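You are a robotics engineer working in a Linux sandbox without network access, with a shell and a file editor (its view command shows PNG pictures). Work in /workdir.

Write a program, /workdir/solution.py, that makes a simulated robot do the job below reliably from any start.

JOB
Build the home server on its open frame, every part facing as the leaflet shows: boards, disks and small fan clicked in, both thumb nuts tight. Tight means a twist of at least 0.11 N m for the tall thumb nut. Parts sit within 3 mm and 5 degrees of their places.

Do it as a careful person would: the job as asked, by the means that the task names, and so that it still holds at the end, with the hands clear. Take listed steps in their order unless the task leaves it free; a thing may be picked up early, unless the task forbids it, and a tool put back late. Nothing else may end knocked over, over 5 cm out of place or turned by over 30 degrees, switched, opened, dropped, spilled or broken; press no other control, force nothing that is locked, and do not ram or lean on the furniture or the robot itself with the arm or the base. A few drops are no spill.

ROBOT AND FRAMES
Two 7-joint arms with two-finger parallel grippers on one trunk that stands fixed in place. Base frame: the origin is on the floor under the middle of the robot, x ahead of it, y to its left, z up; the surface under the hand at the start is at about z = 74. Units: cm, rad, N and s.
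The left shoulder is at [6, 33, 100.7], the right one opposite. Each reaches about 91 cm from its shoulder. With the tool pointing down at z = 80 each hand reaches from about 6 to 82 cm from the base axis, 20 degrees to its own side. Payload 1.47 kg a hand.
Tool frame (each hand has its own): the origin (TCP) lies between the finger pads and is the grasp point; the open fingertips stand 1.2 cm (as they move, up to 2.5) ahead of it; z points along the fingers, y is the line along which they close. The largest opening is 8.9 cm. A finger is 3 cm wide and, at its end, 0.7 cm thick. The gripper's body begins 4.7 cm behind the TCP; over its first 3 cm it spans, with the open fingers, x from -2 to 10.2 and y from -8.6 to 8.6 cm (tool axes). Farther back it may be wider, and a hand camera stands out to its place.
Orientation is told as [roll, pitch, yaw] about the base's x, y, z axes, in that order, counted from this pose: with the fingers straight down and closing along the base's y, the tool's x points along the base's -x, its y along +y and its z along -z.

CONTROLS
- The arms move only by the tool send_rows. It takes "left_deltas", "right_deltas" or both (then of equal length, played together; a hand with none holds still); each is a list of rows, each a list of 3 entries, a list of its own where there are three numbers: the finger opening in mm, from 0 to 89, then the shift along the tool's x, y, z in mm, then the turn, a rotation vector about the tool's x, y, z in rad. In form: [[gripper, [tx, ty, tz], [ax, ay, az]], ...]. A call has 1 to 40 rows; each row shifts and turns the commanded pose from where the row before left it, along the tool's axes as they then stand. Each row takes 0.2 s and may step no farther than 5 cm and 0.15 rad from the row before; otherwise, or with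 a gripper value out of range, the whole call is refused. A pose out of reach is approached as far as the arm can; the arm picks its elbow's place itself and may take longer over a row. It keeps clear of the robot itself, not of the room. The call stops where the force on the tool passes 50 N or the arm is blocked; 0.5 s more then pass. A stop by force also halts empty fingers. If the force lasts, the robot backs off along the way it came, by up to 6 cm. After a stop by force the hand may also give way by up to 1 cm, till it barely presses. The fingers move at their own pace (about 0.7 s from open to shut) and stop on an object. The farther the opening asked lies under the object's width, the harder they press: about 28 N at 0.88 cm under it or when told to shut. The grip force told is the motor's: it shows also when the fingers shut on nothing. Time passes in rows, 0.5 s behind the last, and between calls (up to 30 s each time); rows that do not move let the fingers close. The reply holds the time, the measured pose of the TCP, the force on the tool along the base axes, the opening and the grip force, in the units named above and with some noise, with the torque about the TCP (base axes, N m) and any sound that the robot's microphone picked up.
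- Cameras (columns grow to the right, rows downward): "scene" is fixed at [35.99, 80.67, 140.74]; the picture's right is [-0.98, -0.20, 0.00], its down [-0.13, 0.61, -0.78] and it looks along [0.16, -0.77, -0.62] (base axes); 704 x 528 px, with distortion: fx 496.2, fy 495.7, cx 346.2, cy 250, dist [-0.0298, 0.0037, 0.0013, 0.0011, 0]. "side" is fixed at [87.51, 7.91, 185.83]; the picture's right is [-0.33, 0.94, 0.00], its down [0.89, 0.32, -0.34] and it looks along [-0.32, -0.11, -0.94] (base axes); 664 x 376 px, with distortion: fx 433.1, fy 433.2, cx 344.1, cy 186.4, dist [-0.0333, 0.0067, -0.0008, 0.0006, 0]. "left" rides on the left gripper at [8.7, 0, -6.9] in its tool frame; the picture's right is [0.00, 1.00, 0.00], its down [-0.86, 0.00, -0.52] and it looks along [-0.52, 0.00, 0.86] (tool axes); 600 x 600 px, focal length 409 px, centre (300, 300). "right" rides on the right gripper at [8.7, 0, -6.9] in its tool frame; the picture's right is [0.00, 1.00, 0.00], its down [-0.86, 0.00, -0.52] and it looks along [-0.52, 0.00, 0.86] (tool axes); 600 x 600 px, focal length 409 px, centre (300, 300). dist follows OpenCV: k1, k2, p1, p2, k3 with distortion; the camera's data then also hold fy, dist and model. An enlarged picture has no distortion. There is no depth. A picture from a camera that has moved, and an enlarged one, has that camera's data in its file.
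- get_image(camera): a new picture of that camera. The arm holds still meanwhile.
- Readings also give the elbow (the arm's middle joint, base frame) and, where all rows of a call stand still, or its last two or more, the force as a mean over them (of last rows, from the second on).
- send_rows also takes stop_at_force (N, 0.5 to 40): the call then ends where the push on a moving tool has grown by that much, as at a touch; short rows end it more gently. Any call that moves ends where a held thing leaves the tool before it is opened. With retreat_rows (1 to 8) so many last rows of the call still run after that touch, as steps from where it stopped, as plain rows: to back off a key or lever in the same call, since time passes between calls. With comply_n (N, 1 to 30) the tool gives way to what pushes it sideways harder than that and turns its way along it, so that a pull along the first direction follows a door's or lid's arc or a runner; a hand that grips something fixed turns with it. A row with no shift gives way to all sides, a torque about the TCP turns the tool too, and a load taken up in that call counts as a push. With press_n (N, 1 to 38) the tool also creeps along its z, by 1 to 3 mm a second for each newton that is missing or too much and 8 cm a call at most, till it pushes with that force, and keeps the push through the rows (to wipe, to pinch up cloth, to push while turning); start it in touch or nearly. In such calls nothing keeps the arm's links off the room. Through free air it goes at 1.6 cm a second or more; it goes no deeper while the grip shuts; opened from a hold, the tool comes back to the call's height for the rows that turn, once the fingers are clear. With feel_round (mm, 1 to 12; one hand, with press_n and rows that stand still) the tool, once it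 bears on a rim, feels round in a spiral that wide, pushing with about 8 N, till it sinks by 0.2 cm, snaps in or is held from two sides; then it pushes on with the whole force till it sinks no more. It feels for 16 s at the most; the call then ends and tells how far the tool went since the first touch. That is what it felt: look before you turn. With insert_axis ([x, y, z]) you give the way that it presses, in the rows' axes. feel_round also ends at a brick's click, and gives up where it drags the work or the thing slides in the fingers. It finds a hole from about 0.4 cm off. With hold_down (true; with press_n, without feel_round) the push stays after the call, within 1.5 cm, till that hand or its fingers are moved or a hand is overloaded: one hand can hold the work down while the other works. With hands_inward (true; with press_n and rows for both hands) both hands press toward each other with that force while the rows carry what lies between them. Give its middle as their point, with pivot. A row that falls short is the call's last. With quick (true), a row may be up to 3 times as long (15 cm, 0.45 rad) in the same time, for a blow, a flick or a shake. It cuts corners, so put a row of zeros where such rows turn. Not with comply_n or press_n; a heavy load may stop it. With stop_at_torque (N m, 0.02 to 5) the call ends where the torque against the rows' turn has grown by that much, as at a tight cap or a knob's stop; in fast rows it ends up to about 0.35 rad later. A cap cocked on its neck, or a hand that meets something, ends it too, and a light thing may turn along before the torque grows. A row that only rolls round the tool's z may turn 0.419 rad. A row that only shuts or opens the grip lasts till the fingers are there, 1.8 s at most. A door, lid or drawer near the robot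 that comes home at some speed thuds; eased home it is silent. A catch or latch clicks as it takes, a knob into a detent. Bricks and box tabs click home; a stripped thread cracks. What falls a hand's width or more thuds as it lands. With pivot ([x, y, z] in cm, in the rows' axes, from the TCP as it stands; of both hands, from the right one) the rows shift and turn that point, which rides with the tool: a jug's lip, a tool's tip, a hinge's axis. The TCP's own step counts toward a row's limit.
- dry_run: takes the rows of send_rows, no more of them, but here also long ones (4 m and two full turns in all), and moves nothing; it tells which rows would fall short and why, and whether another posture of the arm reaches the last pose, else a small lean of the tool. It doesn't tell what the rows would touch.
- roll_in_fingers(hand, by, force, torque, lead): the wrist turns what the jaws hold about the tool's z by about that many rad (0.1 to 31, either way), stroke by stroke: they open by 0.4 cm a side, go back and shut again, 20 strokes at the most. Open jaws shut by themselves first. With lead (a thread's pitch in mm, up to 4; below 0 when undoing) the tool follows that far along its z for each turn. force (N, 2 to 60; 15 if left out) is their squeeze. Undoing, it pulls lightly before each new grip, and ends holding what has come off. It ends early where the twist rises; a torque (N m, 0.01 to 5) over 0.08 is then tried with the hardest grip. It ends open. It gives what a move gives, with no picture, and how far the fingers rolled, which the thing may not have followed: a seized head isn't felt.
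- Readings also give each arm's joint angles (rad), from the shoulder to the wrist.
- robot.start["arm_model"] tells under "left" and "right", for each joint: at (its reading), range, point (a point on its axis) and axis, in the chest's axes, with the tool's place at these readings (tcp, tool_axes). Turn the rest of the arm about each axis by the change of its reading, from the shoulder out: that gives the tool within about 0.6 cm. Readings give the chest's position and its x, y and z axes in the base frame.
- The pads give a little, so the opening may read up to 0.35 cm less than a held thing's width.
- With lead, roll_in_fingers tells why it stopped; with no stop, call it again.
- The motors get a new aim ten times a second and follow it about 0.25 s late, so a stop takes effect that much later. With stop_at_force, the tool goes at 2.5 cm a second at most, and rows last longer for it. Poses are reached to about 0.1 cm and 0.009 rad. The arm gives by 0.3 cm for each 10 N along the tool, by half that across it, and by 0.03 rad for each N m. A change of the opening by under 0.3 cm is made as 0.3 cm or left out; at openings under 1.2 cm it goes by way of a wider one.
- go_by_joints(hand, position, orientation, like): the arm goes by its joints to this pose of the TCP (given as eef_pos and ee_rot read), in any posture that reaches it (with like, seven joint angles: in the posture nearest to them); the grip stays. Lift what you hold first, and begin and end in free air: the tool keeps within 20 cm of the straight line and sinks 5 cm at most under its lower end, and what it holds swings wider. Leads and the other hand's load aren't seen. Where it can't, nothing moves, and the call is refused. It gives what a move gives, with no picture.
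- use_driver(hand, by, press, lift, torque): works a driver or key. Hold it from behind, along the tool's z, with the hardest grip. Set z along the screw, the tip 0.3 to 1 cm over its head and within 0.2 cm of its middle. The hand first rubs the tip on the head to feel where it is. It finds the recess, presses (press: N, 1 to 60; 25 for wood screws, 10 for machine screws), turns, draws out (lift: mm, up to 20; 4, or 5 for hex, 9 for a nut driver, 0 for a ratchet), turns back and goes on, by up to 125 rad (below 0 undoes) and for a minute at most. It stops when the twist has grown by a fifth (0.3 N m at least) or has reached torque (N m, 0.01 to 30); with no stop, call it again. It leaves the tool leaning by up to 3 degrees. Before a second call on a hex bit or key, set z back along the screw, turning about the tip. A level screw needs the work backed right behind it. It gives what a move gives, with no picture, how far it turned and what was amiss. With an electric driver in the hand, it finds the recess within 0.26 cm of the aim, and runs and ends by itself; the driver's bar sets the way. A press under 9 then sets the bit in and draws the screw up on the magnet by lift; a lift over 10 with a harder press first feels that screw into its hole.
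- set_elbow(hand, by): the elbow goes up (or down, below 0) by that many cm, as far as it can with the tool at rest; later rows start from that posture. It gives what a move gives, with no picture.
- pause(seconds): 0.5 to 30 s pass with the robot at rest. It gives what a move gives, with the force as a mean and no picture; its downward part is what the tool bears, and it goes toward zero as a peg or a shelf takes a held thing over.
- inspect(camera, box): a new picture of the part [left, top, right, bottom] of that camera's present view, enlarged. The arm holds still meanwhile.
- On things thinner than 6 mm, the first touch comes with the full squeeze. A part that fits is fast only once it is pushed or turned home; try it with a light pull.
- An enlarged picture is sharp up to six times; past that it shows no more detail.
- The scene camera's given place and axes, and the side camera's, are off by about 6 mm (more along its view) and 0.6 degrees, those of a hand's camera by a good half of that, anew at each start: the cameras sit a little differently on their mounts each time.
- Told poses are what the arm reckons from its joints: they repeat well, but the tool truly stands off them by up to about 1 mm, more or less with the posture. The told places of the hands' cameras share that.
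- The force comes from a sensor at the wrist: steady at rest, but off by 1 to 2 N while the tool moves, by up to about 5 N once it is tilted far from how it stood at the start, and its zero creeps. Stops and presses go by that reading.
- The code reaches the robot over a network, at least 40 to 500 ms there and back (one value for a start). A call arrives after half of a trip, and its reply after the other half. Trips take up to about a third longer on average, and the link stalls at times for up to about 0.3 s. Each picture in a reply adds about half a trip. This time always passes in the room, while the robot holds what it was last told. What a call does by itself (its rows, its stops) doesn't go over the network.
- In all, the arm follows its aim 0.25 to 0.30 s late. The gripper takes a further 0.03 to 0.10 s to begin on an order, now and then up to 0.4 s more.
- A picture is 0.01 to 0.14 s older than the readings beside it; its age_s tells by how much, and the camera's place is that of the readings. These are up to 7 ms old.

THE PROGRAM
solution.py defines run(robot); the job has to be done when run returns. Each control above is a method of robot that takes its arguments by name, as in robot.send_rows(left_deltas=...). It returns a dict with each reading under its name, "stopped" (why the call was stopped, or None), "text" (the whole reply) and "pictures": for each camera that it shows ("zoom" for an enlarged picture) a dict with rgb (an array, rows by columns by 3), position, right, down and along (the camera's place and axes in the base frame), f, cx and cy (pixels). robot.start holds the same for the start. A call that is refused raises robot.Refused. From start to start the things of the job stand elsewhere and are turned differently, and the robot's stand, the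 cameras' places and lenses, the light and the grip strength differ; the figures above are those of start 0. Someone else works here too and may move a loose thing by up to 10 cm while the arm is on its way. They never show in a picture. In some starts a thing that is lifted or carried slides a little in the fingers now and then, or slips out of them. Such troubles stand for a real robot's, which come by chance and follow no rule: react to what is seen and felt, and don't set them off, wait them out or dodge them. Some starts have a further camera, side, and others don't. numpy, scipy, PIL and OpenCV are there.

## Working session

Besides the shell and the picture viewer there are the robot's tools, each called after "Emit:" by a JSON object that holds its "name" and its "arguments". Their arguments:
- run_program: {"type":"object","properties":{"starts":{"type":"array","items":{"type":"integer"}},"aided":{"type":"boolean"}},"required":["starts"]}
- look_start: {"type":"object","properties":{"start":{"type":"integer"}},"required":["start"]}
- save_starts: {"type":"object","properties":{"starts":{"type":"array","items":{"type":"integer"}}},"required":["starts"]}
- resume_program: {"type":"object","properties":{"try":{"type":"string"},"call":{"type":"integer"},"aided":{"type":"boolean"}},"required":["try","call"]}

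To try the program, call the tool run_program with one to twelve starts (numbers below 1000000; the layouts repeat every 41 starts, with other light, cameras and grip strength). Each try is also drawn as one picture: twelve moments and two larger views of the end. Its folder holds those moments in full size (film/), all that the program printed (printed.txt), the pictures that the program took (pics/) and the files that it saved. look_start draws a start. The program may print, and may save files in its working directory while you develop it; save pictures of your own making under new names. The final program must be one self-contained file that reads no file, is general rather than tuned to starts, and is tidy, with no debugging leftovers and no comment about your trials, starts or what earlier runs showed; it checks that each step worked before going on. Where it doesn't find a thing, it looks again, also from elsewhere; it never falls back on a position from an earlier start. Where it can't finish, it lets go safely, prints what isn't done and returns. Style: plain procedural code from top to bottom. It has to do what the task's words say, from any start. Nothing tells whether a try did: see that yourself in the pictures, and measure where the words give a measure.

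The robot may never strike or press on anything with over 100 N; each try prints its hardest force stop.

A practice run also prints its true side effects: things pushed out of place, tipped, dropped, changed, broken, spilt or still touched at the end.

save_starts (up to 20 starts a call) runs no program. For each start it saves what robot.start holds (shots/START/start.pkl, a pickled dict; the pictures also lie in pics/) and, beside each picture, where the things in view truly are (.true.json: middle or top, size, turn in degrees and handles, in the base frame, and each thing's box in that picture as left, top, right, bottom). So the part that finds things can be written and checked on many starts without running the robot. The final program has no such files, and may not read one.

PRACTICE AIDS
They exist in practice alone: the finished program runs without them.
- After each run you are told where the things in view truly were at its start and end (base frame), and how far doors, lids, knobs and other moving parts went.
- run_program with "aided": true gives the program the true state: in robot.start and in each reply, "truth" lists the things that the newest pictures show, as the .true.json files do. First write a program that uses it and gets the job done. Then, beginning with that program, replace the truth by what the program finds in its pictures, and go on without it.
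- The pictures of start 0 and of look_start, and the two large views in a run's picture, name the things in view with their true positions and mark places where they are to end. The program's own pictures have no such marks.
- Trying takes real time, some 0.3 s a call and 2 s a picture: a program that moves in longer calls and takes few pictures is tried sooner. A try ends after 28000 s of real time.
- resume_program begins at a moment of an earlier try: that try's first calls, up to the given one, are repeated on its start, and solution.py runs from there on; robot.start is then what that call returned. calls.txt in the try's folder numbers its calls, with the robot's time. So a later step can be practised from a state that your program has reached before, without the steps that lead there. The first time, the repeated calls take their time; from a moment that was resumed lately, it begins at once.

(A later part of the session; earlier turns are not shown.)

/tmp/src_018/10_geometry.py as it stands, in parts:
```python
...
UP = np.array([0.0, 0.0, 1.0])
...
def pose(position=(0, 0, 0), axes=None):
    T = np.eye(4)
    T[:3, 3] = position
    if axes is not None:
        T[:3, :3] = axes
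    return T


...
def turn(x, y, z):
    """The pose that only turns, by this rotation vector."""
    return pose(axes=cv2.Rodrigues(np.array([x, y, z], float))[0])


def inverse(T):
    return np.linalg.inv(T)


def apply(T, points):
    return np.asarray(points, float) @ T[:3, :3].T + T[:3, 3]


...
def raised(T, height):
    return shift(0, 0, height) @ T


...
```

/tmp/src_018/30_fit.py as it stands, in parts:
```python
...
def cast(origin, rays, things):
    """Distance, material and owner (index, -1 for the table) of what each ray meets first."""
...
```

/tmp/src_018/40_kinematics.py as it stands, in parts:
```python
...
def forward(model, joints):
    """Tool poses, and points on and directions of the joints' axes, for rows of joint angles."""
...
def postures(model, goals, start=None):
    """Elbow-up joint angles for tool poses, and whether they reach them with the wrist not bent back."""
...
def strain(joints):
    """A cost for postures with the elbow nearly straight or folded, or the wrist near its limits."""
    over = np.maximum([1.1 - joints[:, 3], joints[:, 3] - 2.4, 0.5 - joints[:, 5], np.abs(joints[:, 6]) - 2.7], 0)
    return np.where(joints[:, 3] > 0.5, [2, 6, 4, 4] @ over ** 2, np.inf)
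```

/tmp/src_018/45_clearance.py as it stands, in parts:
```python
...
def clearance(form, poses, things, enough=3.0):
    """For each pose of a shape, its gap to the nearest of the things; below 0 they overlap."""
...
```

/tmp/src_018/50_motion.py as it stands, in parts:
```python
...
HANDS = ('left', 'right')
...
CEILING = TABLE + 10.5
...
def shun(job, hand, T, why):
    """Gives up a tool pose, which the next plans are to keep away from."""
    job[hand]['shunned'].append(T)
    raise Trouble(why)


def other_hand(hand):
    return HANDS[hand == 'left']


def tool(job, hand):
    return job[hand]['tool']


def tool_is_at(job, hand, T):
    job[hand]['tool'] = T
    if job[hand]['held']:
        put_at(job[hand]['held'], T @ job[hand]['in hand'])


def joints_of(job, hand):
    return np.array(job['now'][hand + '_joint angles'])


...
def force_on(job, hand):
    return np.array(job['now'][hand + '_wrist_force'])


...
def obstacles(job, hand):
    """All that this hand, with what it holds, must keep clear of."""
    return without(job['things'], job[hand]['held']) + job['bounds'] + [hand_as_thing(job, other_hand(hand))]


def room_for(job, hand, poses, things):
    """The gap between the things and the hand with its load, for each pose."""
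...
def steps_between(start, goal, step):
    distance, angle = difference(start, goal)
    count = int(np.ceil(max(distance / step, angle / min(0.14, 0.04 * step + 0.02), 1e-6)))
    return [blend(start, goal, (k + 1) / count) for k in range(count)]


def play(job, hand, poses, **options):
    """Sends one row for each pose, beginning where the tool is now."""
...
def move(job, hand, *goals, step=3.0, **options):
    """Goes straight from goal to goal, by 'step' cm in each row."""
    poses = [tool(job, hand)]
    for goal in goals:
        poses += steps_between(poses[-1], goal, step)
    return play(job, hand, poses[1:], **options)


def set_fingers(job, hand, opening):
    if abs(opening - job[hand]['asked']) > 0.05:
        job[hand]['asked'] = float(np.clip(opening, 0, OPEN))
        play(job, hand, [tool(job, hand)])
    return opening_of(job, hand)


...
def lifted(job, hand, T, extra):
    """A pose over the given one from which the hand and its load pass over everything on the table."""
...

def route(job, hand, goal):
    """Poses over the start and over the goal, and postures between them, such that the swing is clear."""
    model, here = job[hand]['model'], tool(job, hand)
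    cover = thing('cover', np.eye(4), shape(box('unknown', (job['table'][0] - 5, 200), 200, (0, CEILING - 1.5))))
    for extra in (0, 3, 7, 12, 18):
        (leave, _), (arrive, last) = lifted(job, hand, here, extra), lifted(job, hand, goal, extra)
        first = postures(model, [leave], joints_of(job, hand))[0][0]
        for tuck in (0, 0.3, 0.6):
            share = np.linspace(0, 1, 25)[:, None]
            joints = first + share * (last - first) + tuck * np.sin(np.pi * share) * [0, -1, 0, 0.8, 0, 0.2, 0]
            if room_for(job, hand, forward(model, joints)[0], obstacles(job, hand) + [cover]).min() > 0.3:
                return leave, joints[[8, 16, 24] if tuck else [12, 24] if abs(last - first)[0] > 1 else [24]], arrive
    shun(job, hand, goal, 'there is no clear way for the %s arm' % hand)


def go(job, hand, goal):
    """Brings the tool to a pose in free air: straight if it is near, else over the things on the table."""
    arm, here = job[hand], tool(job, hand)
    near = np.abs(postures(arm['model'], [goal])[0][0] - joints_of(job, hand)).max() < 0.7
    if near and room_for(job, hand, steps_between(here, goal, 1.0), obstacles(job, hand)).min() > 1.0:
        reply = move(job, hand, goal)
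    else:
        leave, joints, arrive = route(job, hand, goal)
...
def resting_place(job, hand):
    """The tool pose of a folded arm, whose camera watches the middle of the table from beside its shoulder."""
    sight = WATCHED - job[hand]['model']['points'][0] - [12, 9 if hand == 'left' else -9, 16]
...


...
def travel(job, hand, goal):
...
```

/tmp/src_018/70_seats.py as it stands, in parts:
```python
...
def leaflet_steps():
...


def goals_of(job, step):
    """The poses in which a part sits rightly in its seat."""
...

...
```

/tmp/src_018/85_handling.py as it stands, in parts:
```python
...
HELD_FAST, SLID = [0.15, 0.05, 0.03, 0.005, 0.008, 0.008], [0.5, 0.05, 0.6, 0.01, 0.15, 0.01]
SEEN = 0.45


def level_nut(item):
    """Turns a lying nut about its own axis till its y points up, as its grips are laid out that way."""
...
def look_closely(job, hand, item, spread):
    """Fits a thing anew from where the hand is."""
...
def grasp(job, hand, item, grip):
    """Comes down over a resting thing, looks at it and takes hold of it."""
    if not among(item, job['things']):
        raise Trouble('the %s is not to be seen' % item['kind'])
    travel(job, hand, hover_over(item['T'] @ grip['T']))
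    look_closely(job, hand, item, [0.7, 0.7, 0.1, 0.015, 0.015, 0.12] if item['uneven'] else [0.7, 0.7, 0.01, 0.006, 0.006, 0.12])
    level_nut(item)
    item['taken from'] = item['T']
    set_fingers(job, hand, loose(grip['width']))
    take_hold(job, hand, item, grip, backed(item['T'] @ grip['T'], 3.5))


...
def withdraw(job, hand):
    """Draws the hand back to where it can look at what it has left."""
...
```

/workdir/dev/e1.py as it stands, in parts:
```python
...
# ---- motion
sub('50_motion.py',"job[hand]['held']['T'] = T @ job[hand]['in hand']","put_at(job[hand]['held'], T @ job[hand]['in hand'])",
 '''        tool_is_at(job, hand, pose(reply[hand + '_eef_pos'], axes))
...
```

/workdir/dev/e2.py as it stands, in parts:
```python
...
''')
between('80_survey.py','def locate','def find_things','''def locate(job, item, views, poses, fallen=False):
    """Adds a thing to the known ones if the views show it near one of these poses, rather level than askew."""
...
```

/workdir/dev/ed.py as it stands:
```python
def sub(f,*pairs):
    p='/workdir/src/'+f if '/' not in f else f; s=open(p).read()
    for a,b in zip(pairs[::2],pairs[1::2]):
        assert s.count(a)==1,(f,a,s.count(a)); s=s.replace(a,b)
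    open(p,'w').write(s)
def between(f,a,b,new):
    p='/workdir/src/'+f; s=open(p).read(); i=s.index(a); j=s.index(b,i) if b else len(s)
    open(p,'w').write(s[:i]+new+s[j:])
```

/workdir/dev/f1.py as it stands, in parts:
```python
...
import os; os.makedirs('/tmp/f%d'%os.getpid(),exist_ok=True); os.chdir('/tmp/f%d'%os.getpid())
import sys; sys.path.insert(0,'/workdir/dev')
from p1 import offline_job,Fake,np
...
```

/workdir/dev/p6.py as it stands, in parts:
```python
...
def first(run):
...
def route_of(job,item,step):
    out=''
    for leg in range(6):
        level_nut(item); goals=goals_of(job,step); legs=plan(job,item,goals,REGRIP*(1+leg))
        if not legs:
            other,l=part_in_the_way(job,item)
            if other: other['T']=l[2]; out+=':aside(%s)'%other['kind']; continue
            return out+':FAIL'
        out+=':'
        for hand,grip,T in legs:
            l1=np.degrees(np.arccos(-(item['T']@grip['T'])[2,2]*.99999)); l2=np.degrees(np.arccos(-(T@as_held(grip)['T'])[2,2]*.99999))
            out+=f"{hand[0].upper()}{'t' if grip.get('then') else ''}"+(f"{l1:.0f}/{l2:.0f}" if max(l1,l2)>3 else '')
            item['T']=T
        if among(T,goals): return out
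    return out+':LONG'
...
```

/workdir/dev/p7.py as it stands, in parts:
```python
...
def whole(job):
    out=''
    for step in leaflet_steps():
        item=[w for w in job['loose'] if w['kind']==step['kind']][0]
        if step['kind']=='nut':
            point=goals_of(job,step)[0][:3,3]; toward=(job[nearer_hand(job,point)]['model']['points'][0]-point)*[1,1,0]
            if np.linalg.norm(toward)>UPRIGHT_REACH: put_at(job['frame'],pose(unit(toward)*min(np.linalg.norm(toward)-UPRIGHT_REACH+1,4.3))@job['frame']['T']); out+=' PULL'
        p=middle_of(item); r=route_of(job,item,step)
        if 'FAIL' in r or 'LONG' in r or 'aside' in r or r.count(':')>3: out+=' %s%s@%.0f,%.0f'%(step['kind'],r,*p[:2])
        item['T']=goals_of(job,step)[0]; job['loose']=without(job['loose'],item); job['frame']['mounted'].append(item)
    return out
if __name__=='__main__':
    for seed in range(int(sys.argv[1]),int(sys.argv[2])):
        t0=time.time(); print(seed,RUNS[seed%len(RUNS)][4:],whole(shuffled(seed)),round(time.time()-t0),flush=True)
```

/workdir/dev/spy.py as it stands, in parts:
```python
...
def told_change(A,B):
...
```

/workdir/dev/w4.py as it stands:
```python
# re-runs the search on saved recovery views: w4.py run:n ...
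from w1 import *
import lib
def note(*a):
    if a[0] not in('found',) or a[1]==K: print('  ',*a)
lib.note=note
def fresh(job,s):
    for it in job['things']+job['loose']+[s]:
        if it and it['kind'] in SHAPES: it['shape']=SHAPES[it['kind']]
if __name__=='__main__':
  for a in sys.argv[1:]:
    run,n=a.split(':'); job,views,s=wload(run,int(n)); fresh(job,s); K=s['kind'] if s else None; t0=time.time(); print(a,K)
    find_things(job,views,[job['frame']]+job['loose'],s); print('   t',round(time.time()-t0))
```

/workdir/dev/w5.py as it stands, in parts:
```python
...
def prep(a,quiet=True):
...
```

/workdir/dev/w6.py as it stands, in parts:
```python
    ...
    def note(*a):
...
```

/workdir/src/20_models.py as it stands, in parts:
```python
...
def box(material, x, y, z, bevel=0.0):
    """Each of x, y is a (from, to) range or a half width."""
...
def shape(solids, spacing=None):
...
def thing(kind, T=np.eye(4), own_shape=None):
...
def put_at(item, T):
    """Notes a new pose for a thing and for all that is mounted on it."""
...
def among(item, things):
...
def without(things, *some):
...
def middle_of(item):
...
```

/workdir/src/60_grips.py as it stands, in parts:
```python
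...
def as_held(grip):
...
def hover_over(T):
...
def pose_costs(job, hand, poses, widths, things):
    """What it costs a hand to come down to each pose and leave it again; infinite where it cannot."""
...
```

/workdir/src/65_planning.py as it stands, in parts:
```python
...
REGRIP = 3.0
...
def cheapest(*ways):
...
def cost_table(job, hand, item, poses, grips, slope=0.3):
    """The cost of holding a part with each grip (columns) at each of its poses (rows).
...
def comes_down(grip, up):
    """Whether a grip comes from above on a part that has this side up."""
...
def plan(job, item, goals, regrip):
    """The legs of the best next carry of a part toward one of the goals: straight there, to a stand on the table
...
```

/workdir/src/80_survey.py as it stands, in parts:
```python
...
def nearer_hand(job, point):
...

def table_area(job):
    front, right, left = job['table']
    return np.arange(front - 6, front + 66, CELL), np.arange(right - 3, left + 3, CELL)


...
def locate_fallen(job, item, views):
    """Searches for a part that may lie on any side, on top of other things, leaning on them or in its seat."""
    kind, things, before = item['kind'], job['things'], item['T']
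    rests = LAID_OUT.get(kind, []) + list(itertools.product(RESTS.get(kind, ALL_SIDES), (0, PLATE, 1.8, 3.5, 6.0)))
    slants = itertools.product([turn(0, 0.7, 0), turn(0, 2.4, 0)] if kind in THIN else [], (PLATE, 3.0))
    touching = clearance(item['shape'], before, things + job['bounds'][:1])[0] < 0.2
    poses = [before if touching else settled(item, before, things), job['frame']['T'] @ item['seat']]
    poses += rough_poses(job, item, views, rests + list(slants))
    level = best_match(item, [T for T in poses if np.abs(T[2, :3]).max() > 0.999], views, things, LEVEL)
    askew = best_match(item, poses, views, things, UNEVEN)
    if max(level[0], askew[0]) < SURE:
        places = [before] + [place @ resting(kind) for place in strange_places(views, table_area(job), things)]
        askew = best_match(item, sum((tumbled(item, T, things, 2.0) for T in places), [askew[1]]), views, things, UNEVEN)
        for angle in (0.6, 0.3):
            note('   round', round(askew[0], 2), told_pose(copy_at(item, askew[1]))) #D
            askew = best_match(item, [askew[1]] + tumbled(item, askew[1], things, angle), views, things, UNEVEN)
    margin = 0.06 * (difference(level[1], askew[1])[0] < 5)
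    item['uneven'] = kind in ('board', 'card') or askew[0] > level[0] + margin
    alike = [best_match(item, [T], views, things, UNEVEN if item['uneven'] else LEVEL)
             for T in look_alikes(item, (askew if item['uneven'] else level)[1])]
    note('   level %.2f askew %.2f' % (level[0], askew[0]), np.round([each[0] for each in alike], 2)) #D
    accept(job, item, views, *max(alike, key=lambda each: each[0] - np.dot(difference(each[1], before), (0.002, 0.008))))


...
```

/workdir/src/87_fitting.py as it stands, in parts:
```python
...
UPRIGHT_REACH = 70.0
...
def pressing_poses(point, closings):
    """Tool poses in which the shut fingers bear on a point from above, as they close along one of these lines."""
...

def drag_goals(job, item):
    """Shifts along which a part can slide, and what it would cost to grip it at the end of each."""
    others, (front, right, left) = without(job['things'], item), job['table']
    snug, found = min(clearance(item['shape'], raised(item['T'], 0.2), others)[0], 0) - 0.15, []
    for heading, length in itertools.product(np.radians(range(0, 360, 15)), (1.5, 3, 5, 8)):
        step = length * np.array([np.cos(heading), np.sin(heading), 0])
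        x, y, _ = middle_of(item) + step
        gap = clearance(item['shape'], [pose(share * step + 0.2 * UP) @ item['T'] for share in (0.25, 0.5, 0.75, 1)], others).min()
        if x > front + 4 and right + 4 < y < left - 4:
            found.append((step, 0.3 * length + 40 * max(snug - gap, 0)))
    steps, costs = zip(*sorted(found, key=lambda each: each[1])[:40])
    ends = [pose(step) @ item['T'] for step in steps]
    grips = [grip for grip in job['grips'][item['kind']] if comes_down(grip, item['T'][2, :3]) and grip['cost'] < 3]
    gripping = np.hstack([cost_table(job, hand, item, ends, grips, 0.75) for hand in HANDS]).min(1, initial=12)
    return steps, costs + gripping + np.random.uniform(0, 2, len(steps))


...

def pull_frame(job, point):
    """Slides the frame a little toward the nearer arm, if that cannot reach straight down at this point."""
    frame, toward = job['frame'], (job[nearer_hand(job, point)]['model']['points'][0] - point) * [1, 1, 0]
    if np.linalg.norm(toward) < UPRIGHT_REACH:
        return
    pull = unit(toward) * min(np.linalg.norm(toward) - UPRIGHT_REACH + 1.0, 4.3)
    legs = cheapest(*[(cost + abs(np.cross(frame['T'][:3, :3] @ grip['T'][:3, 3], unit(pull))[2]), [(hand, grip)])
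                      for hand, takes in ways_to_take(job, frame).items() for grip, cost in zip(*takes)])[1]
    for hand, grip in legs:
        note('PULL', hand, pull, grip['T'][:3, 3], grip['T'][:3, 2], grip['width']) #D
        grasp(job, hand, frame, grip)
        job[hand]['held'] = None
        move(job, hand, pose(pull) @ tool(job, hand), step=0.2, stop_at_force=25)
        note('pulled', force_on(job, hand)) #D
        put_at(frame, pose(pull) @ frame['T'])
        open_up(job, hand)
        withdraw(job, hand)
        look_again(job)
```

```bash
cd /workdir && cat > /tmp/e.py <<'E'
import sys; sys.path.insert(0,'/workdir/dev')
from ed import *
between('87_fitting.py','def drag_goals(','def pull_frame(','''def slides(job, item):
    """The best few shifts by which a part may slide to where it can be gripped, with their costs."""
    others, (front, right, left) = without(job['things'], item), job['table']
    snug, found = min(clearance(item['shape'], raised(item['T'], 0.2), others)[0], 0) - 0.15, []
    for heading, length in itertools.product(np.radians(range(0, 360, 15)), (1.5, 3, 5, 8, 12)):
        step = length * np.array([np.cos(heading), np.sin(heading), 0])
        end = middle_of(item) + step
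        path = [pose(share * step + 0.2 * UP) @ item['T'] for share in np.linspace(0, 1, 7)]
        if end[0] > front + 4 and right + 4 < end[1] < left - 4:
            found.append((step, 0.3 * length + 40 * max(snug - clearance(item['shape'], path, others).min(), 0)
                          + max(np.linalg.norm(toward_shoulder(job, end)) - UPRIGHT_REACH, 0) + np.random.uniform(0, 2)))
    steps, costs = zip(*sorted(found, key=lambda each: each[1])[:50])
    ends = [pose(step) @ item['T'] for step in steps]
    grips = [grip for grip in job['grips'][item['kind']] if comes_down(grip, item['T'][2, :3]) and grip['cost'] < 3]
    gripping = np.hstack([cost_table(job, hand, item, ends, grips, 0.75) for hand in HANDS]).min(1, initial=12)
    return sorted(zip(steps, costs + gripping), key=lambda each: each[1])[:12]


def way_to_drag(job, item):
    """The hand, the pose of its shut fingers on top of a part, and the shift that best frees the part."""
    middle, others, ways = middle_of(item), without(job['things'], item), []
    top = middle + UP * (20 - cast(middle + 20 * UP, -UP[None], [item])[0][0])
    poses = pressing_poses(top, [apply(turn(0, 0, angle), [1, 0, 0]) for angle in np.radians(range(0, 180, 30))])
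    for hand, (step, cost) in itertools.product(HANDS, slides(job, item)):
        costs = sum(pose_costs(job, hand, pose(share * step + 0.1 * UP) @ poses, np.zeros(len(poses)), others)
                    for share in (0, 0.5, 1))
        ways.append((cost + costs.min() / 3, [(hand, poses[costs.argmin()], step)]))
    return cheapest(*ways)[1]


def drag_free(job, item):
    """Sets the shut fingers lightly on a part that cannot be gripped, and slides it to where there is more room."""
    for hand, goal, step in way_to_drag(job, item):
        note('DRAG', hand, goal[:3, 3], step, goal[:3, 2]) #D
        before = middle_of(item)
        travel(job, hand, hover_over(goal))
        look_closely(job, hand, item, AT_REST[item['uneven']])
        goal = pose(middle_of(item) - before) @ goal
        set_fingers(job, hand, 0)
        move(job, hand, raised(goal, 3.0), raised(goal, -0.5), step=0.2, stop_at_force=3)
        here = tool(job, hand)
        play(job, hand, [here] * 3 + steps_between(here, pose(step) @ here, 0.4), press_n=5, comply_n=9,
             insert_axis=list(-here[2, :3]))
        note('dragged', told_change(here, tool(job, hand)), force_on(job, hand)) #D
        put_at(item, pose((tool(job, hand) - here)[:3, 3] * [1, 1, 0]) @ item['T'])
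        withdraw(job, hand)


''')
sub('87_fitting.py',"job['frame'], (job[nearer_hand(job, point)]['model']['points'][0] - point) * [1, 1, 0]","job['frame'], toward_shoulder(job, point)")
sub('80_survey.py','''def table_area(job):''','''def toward_shoulder(job, point):
    """The level way from a point to the nearer shoulder."""
    return (job[nearer_hand(job, point)]['model']['points'][0] - point) * [1, 1, 0]


def table_area(job):''')
sub('85_handling.py',"[0.7, 0.7, 0.1, 0.015, 0.015, 0.12] if item['uneven'] else [0.7, 0.7, 0.01, 0.006, 0.006, 0.12])","AT_REST[item['uneven']])",
"SEEN = 0.45\n","AT_REST = {False: [0.7, 0.7, 0.01, 0.006, 0.006, 0.12], True: [0.7, 0.7, 0.1, 0.015, 0.015, 0.12]}\nSEEN = 0.45\n")
sub('80_survey.py',"item['uneven'] = kind in ('board', 'card') or askew[0] > level[0] + margin","item['uneven'] = kind in ('board', 'card') or bool(askew[0] > level[0] + margin)")
sub('/workdir/dev/p6.py',"""            return out+':FAIL'
""","""            w=way_to_drag(job,item)
            if w: item['T']=pose(w[0][2])@item['T']; out+=':drag%s%s'%(w[0][0][0],w[0][2][:2].round(1)); continue
            return out+':FAIL'
""")
sub('/workdir/dev/p7.py',"'aside' in r or","'aside' in r or 'drag' in r or","for seed in range(int(sys.argv[1]),int(sys.argv[2])):","for seed in eval(sys.argv[1]):")
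E
python3 /tmp/e.py; export OMP_NUM_THREADS=1; cat > /tmp/a.py <<'E'
import sys; sys.path.insert(0,'/workdir/dev')
from w5 import *
import p6
for a in ('018_start11:293','018_start21:131','018_start21:715','018_start22:710'):
    job,views,s,step=prep(a); t0=time.time(); print(a,p6.route_of(job,s,step),round(time.time()-t0),flush=True)
E
(python3 dev/p7.py "[39,56,61,72,83,94,95,96,122,133]" > /tmp/o1 2>&1 & python3 /tmp/a.py > /tmp/o2 2>&1; wait); cat /tmp/o1 /tmp/o2
```

```text
39 start2  PULL card:dragr[-1.5  2.6]:R12/15:R30/60:R45/45@75,-57 28
56 start1  card:dragr[-10.4  -6. ]:R4/0:R30/60:L45/45@85,-42 21
61 start2  PULL card:dragl[-3.  0.]:L32/60:R45/45@49,3 24
72 start23  card:dragr[-11.6  -3.1]:R34/60:L45/45@86,-37 15
83 start2  PULL nut:dragl[-3.  0.]:R15/15:R30/60:L@51,-10 38
94 start23  power supply:FAIL@94,-29 17
95 start3  nut:dragl[-12.   0.]:L:R30/60:L@82,10 27
96 start4  card:dragr[-8.  0.]:dragr[-4.3 -2.5]:R4/0:L30/60:L45/45@86,-43 27
122 start1  card:dragr[-5.7 -5.7]:R33/60:L45/45@79,-10 31
133 start12  card:dragr[-12.   0.]:R34/60:R45/45@85,-43 18
018_start11:293 :dragr[-5.  0.]:L15/45R45/0 15
018_start21:131 :dragl[-4.8 -1.3]:L22/0 10
018_start21:715 :L4/15 0
018_start22:710 :L:R60/30 3
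```

```bash
cd /workdir && cat > dev/p8.py <<'E'
# how near carried parts come to the table's front edge
from p6 import *
def set_hand(job,h,T):
    tool_is_at(job,h,T); job['now'][h+'_joint angles']=postures(job[h]['model'],[T])[0][0]
for run in sys.argv[1:]:
    job=first(run); out=[]; tot=0; bad=0
    for step in leaflet_steps():
        item=[w for w in job['loose'] if w['kind']==step['kind']][0]; goals=goals_of(job,step)
        for leg in range(3):
            level_nut(item); legs=plan(job,item,goals,REGRIP*(1+leg))
            if not legs: break
            h,grip,T=legs[0]; set_hand(job,other_hand(h),resting_place(job,other_hand(h)))
            job[h].update({'held':item,'in hand':inverse(as_held(grip)['T'])}); job['now'][h+'_gripper_width']=grip['width']
            p0=middle_of(item); set_hand(job,h,raised(item['T']@as_held(grip)['T'],7)); goal=raised(T,4)@as_held(grip)['T']
            leave,joints,arrive=route(job,h,goal); q=postures(job[h]['model'],[leave],joints_of(job,h))[0][0]
            Q=np.vstack([np.linspace(a,b,12) for a,b in zip([q,*joints],joints)])
            x=(forward(job[h]['model'],Q)[0]@job[h]['in hand']@np.r_[item['shape']['middle'],1])[:,0]-job['table'][0]
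            tot+=1; bad+=np.mean(x<3)
            if x.min()<3: out.append('%s[%.0f>%.0f>%.0f %d]'%(item['kind'][:4],p0[0]-job['table'][0],x.min(),x[-1],len(joints)))
            job[h]['held']=None; job['now'][h+'_gripper_width']=8.9; item['T']=T
            if among(T,goals): break
        item['T']=goals[0]; job['loose']=without(job['loose'],item)
    print(run[4:],'%.3f'%(bad/tot),*out,flush=True)
E
export OMP_NUM_THREADS=1; cd runs; A=$(ls -d 017_start*); B=$(ls -d 018_start*); cd ..; (timeout 560 python3 dev/p8.py $A > /tmp/o1 2>&1 &  timeout 560 python3 dev/p8.py $B >/tmp/o2 2>&1; wait); cat /tmp/o1 /tmp/o2
```

```text
start10 0.039 nut[5>-3>8 3]
start12 0.020 nut[11>1>23 3]
start13 0.086 nut[5>-8>8 3] nut[8>-5>8 3]
start16 0.040 nut[10>-5>6 3]
start18 0.082 nut[6>-15>6 3] card[4>-3>13 3]
start20 0.000
start23 0.123 nut[11>-1>8 3] nut[7>0>8 3] card[8>-1>4 3] card[4>-2>17 3]
start3 0.039 card[6>-7>17 3]
start4 0.100 nut[3>-15>11 3] card[8>-12>8 3]
start5 0.052 card[30>-0>6 3] card[6>-2>16 3]
start7 0.041 nut[10>2>20 3] card[8>0>17 3]
start8 0.042 nut[6>-3>4 3]
start0 0.076 nut[12>-0>6 3] nut[11>-0>6 3] card[8>1>21 3]
start1 0.129 nut[5>-3>6 3] nut[7>-11>6 3] card[6>-2>14 3]
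start11 0.036 card[11>-5>18 3]
start14 0.000
start15 0.000
start17 0.040 nut[9>-2>4 3]
start19 0.031 card[7>0>8 3]
start2 0.045 nut[7>-10>6 3]
start21 0.000
start22 0.000
start6 0.000
start9 0.086 nut[6>-14>8 3] nut[8>1>8 3] card[8>1>17 3]
```

```bash
cd /workdir && cat > /tmp/e.py <<'E'
import sys; sys.path.insert(0,'/workdir/dev')
from ed import *
between('50_motion.py','def route(','def go(','''def route(job, hand, goal):
    """Poses over the start and over the goal, and postures between them, such that the swing is clear
    and a held part stays over the table as far as it can."""
    model, here, share = job[hand]['model'], tool(job, hand), np.linspace(0, 1, 25)[:, None]
    cover = thing('cover', np.eye(4), shape(box('unknown', (job['table'][0] - 5, 200), 200, (0, CEILING - 1.5))))
    edge = min(job['table'][0] + 6, here[0, 3] - 1, goal[0, 3] - 1) if job[hand]['held'] else -np.inf
    best = (np.inf, None)
    for extra in (0, 3, 7, 12, 18):
        (leave, _), (arrive, last) = lifted(job, hand, here, extra), lifted(job, hand, goal, extra)
        first = postures(model, [leave], joints_of(job, hand))[0][0]
        for order, (rise, fold) in enumerate([(0, 0), (0.3, 0.24), (0.6, 0.48), (0.1, -0.2), (0.25, -0.2), (0.2, -0.5)]):
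            joints = first + share * (last - first) + np.sin(np.pi * share) * [0, -rise, 0, fold, 0, fold / 4, 0]
            path = forward(model, joints)[0]
            cost = extra + 0.4 * order + 2 * max(edge - path[:, 0, 3].min(), 0)
            if cost < best[0] and room_for(job, hand, path, obstacles(job, hand) + [cover]).min() > 0.3:
                best = cost, (leave, joints[[8, 16, 24] if rise else [12, 24] if abs(last - first)[0] > 1 else [24]], arrive)
        if best[0] < extra + 3:
            break
    return best[1] or shun(job, hand, goal, 'there is no clear way for the %s arm' % hand)


''')
sub('/workdir/dev/p8.py',"            tot+=1;","            zz=(forward(job[h]['model'],Q)[0])[:,2,3].max(); ZZ.append(zz); LL.append(np.minimum(Q-job[h]['model']['limits'][0],job[h]['model']['limits'][1]-Q).min())\n            tot+=1;","out=[]; tot=0","ZZ=[]; LL=[]; out=[]; tot=0","*out,flush","*out,'z %.0f lim %.2f'%(max(ZZ),min(LL)),flush")
E
python3 /tmp/e.py; export OMP_NUM_THREADS=1; cd runs; A=$(ls -d 017_start*); B=$(ls -d 018_start*); cd ..; (timeout 560 python3 dev/p8.py $A > /tmp/o1 2>&1 &  timeout 560 python3 dev/p8.py $B >/tmp/o2 2>&1; wait); cat /tmp/o1 /tmp/o2
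```

```text
start10 0.000 z 98 lim 0.06
start12 0.000 z 95 lim 0.00
start13 0.000 z 100 lim 0.08
start16 0.000 z 96 lim 0.11
start18 0.000 z 100 lim 0.29
start20 0.000 z 99 lim 0.33
start23 0.000 z 99 lim 0.27
start3 0.000 z 98 lim 0.23
start4 0.003 nut[3>3>11 3] z 97 lim 0.20
start5 0.000 z 99 lim 0.16
start7 0.000 z 99 lim 0.10
start8 0.000 z 99 lim 0.23
start0 0.000 z 101 lim 0.25
start1 0.000 z 98 lim 0.21
start11 0.000 z 97 lim 0.20
start14 0.000 z 98 lim 0.12
start15 0.000 z 100 lim 0.23
start17 0.000 z 100 lim 0.06
start19 0.000 z 100 lim 0.26
start2 0.000 z 98 lim 0.17
start21 0.000 z 98 lim 0.00
start22 0.000 z 98 lim 0.37
start6 0.000 z 95 lim 0.12
start9 0.000 z 99 lim 0.04
```

```bash
cd /workdir && cat > /tmp/e.py <<'E'
import sys; sys.path.insert(0,'/workdir/dev')
from ed import *
sub('50_motion.py',"cost = extra + 0.4 * order + 2 * max(edge - path[:, 0, 3].min(), 0)","cost = extra + 0.4 * order + 2 * max(edge - path[:, 0, 3].min(), 0) + min(strain(joints)[12], 5)")
E
python3 /tmp/e.py; f() { awk -v a=$2 -v b=$3 '$1>=a && $1<=b' runs/$1/log.txt | grep -v "strange\|  two\|side\|server" | grep -v "found" | cut -c1-200;  awk -v a=$2 -v b=$3 '$1>=a && $1<=b' runs/$1/log.txt | grep "found $4"; echo; }; f 018_start1 255 305 mem; f 018_start6 372 412 nut; f 018_start6 508 556 small; f 018_start19 268 318 cool;  f 018_start22 300 372 cool; grep -n TROUBLE runs/017_start3/log.txt runs/017_start16/log.txt
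```

```text
255 515 CHECKPOINT
255 515 plan cooler 0.1 ('left', array([ 0., -0., -1.]), array([0.  , 0.  , 3.82]), 5.6, array([58.4 , 14.95, 76.76]), array([-0.,  0.,  1.]))
261 526 see cooler 0.92 212 1 [51.99 56.12 75.78] yaw 90.4 tilt 0.5 moved (-0.00 0.08 0.01 | 0.0 -0.5 -0.1)
263 532 TROUBLE cooler the fingers touched something on their way to the cooler
299 601    TRUE ([50.8, 62.3, 75.8], 91.0, 0)
299 601    level 0.67 askew 0.67 [0.42 0.42 0.66 0.66]
299 601 plan cooler 1.1 ('left', array([-0.  ,  0.5 , -0.87]), array([0.  , 1.05, 4.33]), 5.6, array([58.35, 14.96, 76.76]), array([-0.,  0.,  1.]))
302 636 see cooler 0.78 198 1 [50.63 62.33 75.78] yaw 90.8 tilt 0.2 moved (-0.14 0.06 0.01 | -0.0 0.2 -0.2)

372 947 SEATED nut 0.98 52 (-0.00 0.00 -0.01 | 0.1 0.2 -0.0)
372 947 CHECKPOINT
372 947 plan nut 8.4 ('left', array([ 0.  , -0.87, -0.5 ]), array([0.  , 2.34, 3.82]), 1.6, array([39.4,  9.3, 74. ]), array([0., 0., 1.]))
375 952 see nut 0.23 112 5 [43.63 36.48 74.82] yaw -115.6 tilt 90.0 moved (-0.24 -0.05 0.00 | -0.0 -0.0 6.2)
375 952 TROUBLE nut the nut is not where it was
411 1021    TRUE ([54.4, 16.7, 79.6], -104.0, 0) ([46.0, 35.6, 74.8], -96.0, 89)
411 1021    level 0.73 askew 0.74 [0.53 0.53 0.73 0.73 0.73 0.73 0.53 0.53]
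411 1021 plan nut 26.4 ('left', array([ 0.  , -0.97,  0.26]), array([0.  , 2.21, 3.37]), 1.6, array([37.58, -1.35, 74.82]), array([0., 1., 0.]))
411 1021 found nut 0.73 [46.12 35.58 74.82] yaw -95.8 tilt 90.0 False

509 1400 SEATED nut 0.96 49 (0.00 -0.01 0.01 | -0.0 0.0 -0.0)
509 1400 RECOVERED nut
509 1400 CHECKPOINT
509 1400 plan small fan 0.7 ('left', array([-0.26, -0.  , -0.97]), array([1.27, 0.  , 3.1 ]), 5.0, array([58.83, 16.79, 79.96]), array([-0., -0.,  1.]))
512 1406 see small fan 1.0 114 1 [41.31 55.37 74.7 ] yaw 29.0 tilt 0.2 moved (0.03 0.10 -0.00 | 0.1 -0.2 0.3)
516 1416 grip small fan 5.0 3.44
516 1416 TROUBLE small fan the fingers did not shut properly on the small fan
553 1489    TRUE ([41.9, 47.3, 74.7], -152.0, 0)
553 1489    level 0.74 askew 0.75 [0.62 0.62 0.74 0.74 0.74 0.74 0.62 0.62]
553 1489 plan small fan 2.1 ('left', array([-0.  ,  0.5 , -0.87]), array([0.  , 1.  , 3.26]), 5.0, array([58.85, 16.78, 79.96]), array([-0.,  0.,  1.]))
556 1510 see small fan 0.98 114 1 [42.01 47.34 74.7 ] yaw 28.1 tilt 0.1 moved (-0.05 -0.03 -0.00 | -0.1 -0.1 0.0)
553 1489 found small fan 0.74 [42.06 47.37 74.71] yaw 28.1 tilt 0.0 False

268 508 RECOVERED memory
268 508 CHECKPOINT
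268 508 plan cooler 0.1 ('left', array([ 0.,  0., -1.]), array([0.  , 0.  , 3.82]), 5.6, array([61.41, 15.85, 76.76]), array([-0., -0.,  1.]))
274 523 see cooler 0.93 212 1 [45.54 44.72 75.78] yaw 143.6 tilt 0.4 moved (-0.02 0.07 0.00 | -0.3 0.3 0.2)
279 532 grip cooler 5.56 4.08
279 532 TROUBLE cooler the fingers did not shut properly on the cooler
316 595    TRUE ([50.2, 36.0, 75.8], 140.0, 0)
316 595    level 0.71 askew 0.71 [0.46 0.46 0.71 0.71]
316 595 plan cooler 1.5 ('left', array([ 0.5 ,  0.  , -0.87]), array([-1.39,  0.  ,  4.55]), 5.1, array([61.51, 15.78, 76.76]), array([-0., -0.,  1.]))
316 595 found cooler 0.71 [50.23 35.92 75.77] yaw 140.1 tilt 0.0 False

305 544    TRUE ([58.2, 15.9, 78.6], -3.0, 0)
305 544    level 0.42 askew 0.47 [0.4  0.4  0.42 0.42]
305 544 plan cooler 3.8 ('right', array([ 0.97,  0.  , -0.26]), array([-4.44,  0.  ,  2.06]), 5.1, array([ 47.94, -11.08,  89.59]), array([-0.61,  0.04,  0.79])) ('left', array([ 0., -0., -1.]), array
309 581 see cooler 0.58 138 5 [57.64 15.84 76.8 ] yaw 41.0 tilt 90.0 moved (0.14 -0.14 0.00 | 0.0 -0.0 2.1)
312 588 grip cooler 5.1 5.21
313 588 in hand cooler 64 (0.05 -0.01 0.01 | 0.0 -0.1 -0.1) 5.21
313 588   SLID (0.05 -0.03 -0.55 | 0.3 -2.1 -0.1)
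317 596 in hand cooler 49 (-0.03 0.03 0.00 | -0.1 -0.0 -0.0) 5.21
321 602 see cooler 0.24 157 5 [47.88 -9.63 91.57] yaw 92.3 tilt 37.3 moved (-0.07 0.36 0.50 | 0.3 0.3 -0.3)
321 602 TROUBLE cooler the cooler is not where it was
326 610 in hand cooler 84 (0.02 -0.01 0.02 | 0.0 -0.1 -0.0) 5.21
326 610   SLID (0.12 0.01 -0.74 | -0.0 3.2 -0.0)
327 613 down cooler (-0.04 0.07 1.26 | -0.0 -0.4 0.2) [-0.5 -0.1 -1.5]
368 690    TRUE ([58.3, 15.8, 78.6], -3.0, 0)
368 690    level 0.42 askew 0.54 [0.4  0.4  0.54 0.54]
368 690 RECOVERED cooler
368 690 CHECKPOINT
368 690 plan nut 5.2 ('right', array([ 0.  , -0.87, -0.5 ]), array([0.  , 2.34, 3.82]), 1.6, array([39.4, -0. , 74. ]), array([0., 0., 1.]))
372 726 see nut 0.95 84 1 [45.26 -2.63 74.82] yaw 22.6 tilt 89.8 moved (-0.13 -0.09 -0.01 | -0.2 -0.1 1.5)
305 544 found cooler 0.42 [57.5  16.05 76.8 ] yaw 107.7 tilt 90.0 False
368 690 found cooler 0.54 [58.36 15.84 78.58] yaw 177.1 tilt 0.2 True

runs/017_start3/log.txt:125:210 368 TROUBLE nut the fingers did not shut properly on the nut
runs/017_start16/log.txt:222:388 864 TROUBLE nut the nut cannot be brought to its place
```

```bash
cd /workdir && ls -la && ls dev src && wc -l src/* && ls runs | tail -30
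```

```text
total 144
drwxr-xr-x  9 agent agent   4096 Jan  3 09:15 .
drwxr-xr-x 22 root  root    4096 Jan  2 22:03 ..
drwxr-xr-x  2 agent agent   4096 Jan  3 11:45 dev
drwxr-xr-x  2 agent agent   4096 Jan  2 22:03 pics
drwxr-xr-x 64 agent agent   4096 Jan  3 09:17 runs
drwxr-xr-x 32 agent agent   4096 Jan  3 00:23 shots
-rw-r--r--  1 agent agent 103516 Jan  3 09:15 solution.py
drwxr-xr-x  2 agent agent   4096 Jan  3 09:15 src
drwxr-xr-x  3 agent agent   4096 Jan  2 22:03 start0
drwxr-xr-x  2 agent agent   4096 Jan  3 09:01 view
dev:
aid.py
base.py
build.py
c1.py
e1.py
e2.py
e3.py
ed.py
f1.py
fake.py
lib.py
load.py
mm.py
mont.py
p1.py
p2.py
p3.py
p4.py
p5.py
p6.py
p7.py
p8.py
r1.py
refine.py
s1.py
spy.py
t1.py
t10.py
t11.py
t2.py
t20.py
t3.py
t4.py
t5.py
t6.py
t7.py
t8.py
t9.py
tab.py
tri.py
w1.py
w2.py
w3.py
w4.py
w5.py
w6.py
x1.py
x2.py
x3.py

src:
10_geometry.py
20_models.py
30_fit.py
35_search.py
40_kinematics.py
45_clearance.py
50_motion.py
55_looking.py
60_grips.py
65_planning.py
70_seats.py
80_survey.py
85_handling.py
87_fitting.py
90_run.py
    71 src/10_geometry.py
   214 src/20_models.py
   155 src/30_fit.py
   181 src/35_search.py
    67 src/40_kinematics.py
    33 src/45_clearance.py
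   198 src/50_motion.py
    71 src/55_looking.py
   136 src/60_grips.py
   173 src/65_planning.py
    40 src/70_seats.py
   199 src/80_survey.py
   162 src/85_handling.py
   238 src/87_fitting.py
   125 src/90_run.py
  2063 total
014_start4
014_start5
014_start7
014_start8
015_start5
016_start5
017_start10
017_start12
017_start13
017_start16
017_start18
017_start20
017_start23
017_start3
017_start4
017_start5
017_start7
017_start8
018_start0
018_start1
018_start11
018_start14
018_start15
018_start17
018_start19
018_start2
018_start21
018_start22
018_start6
018_start9
```

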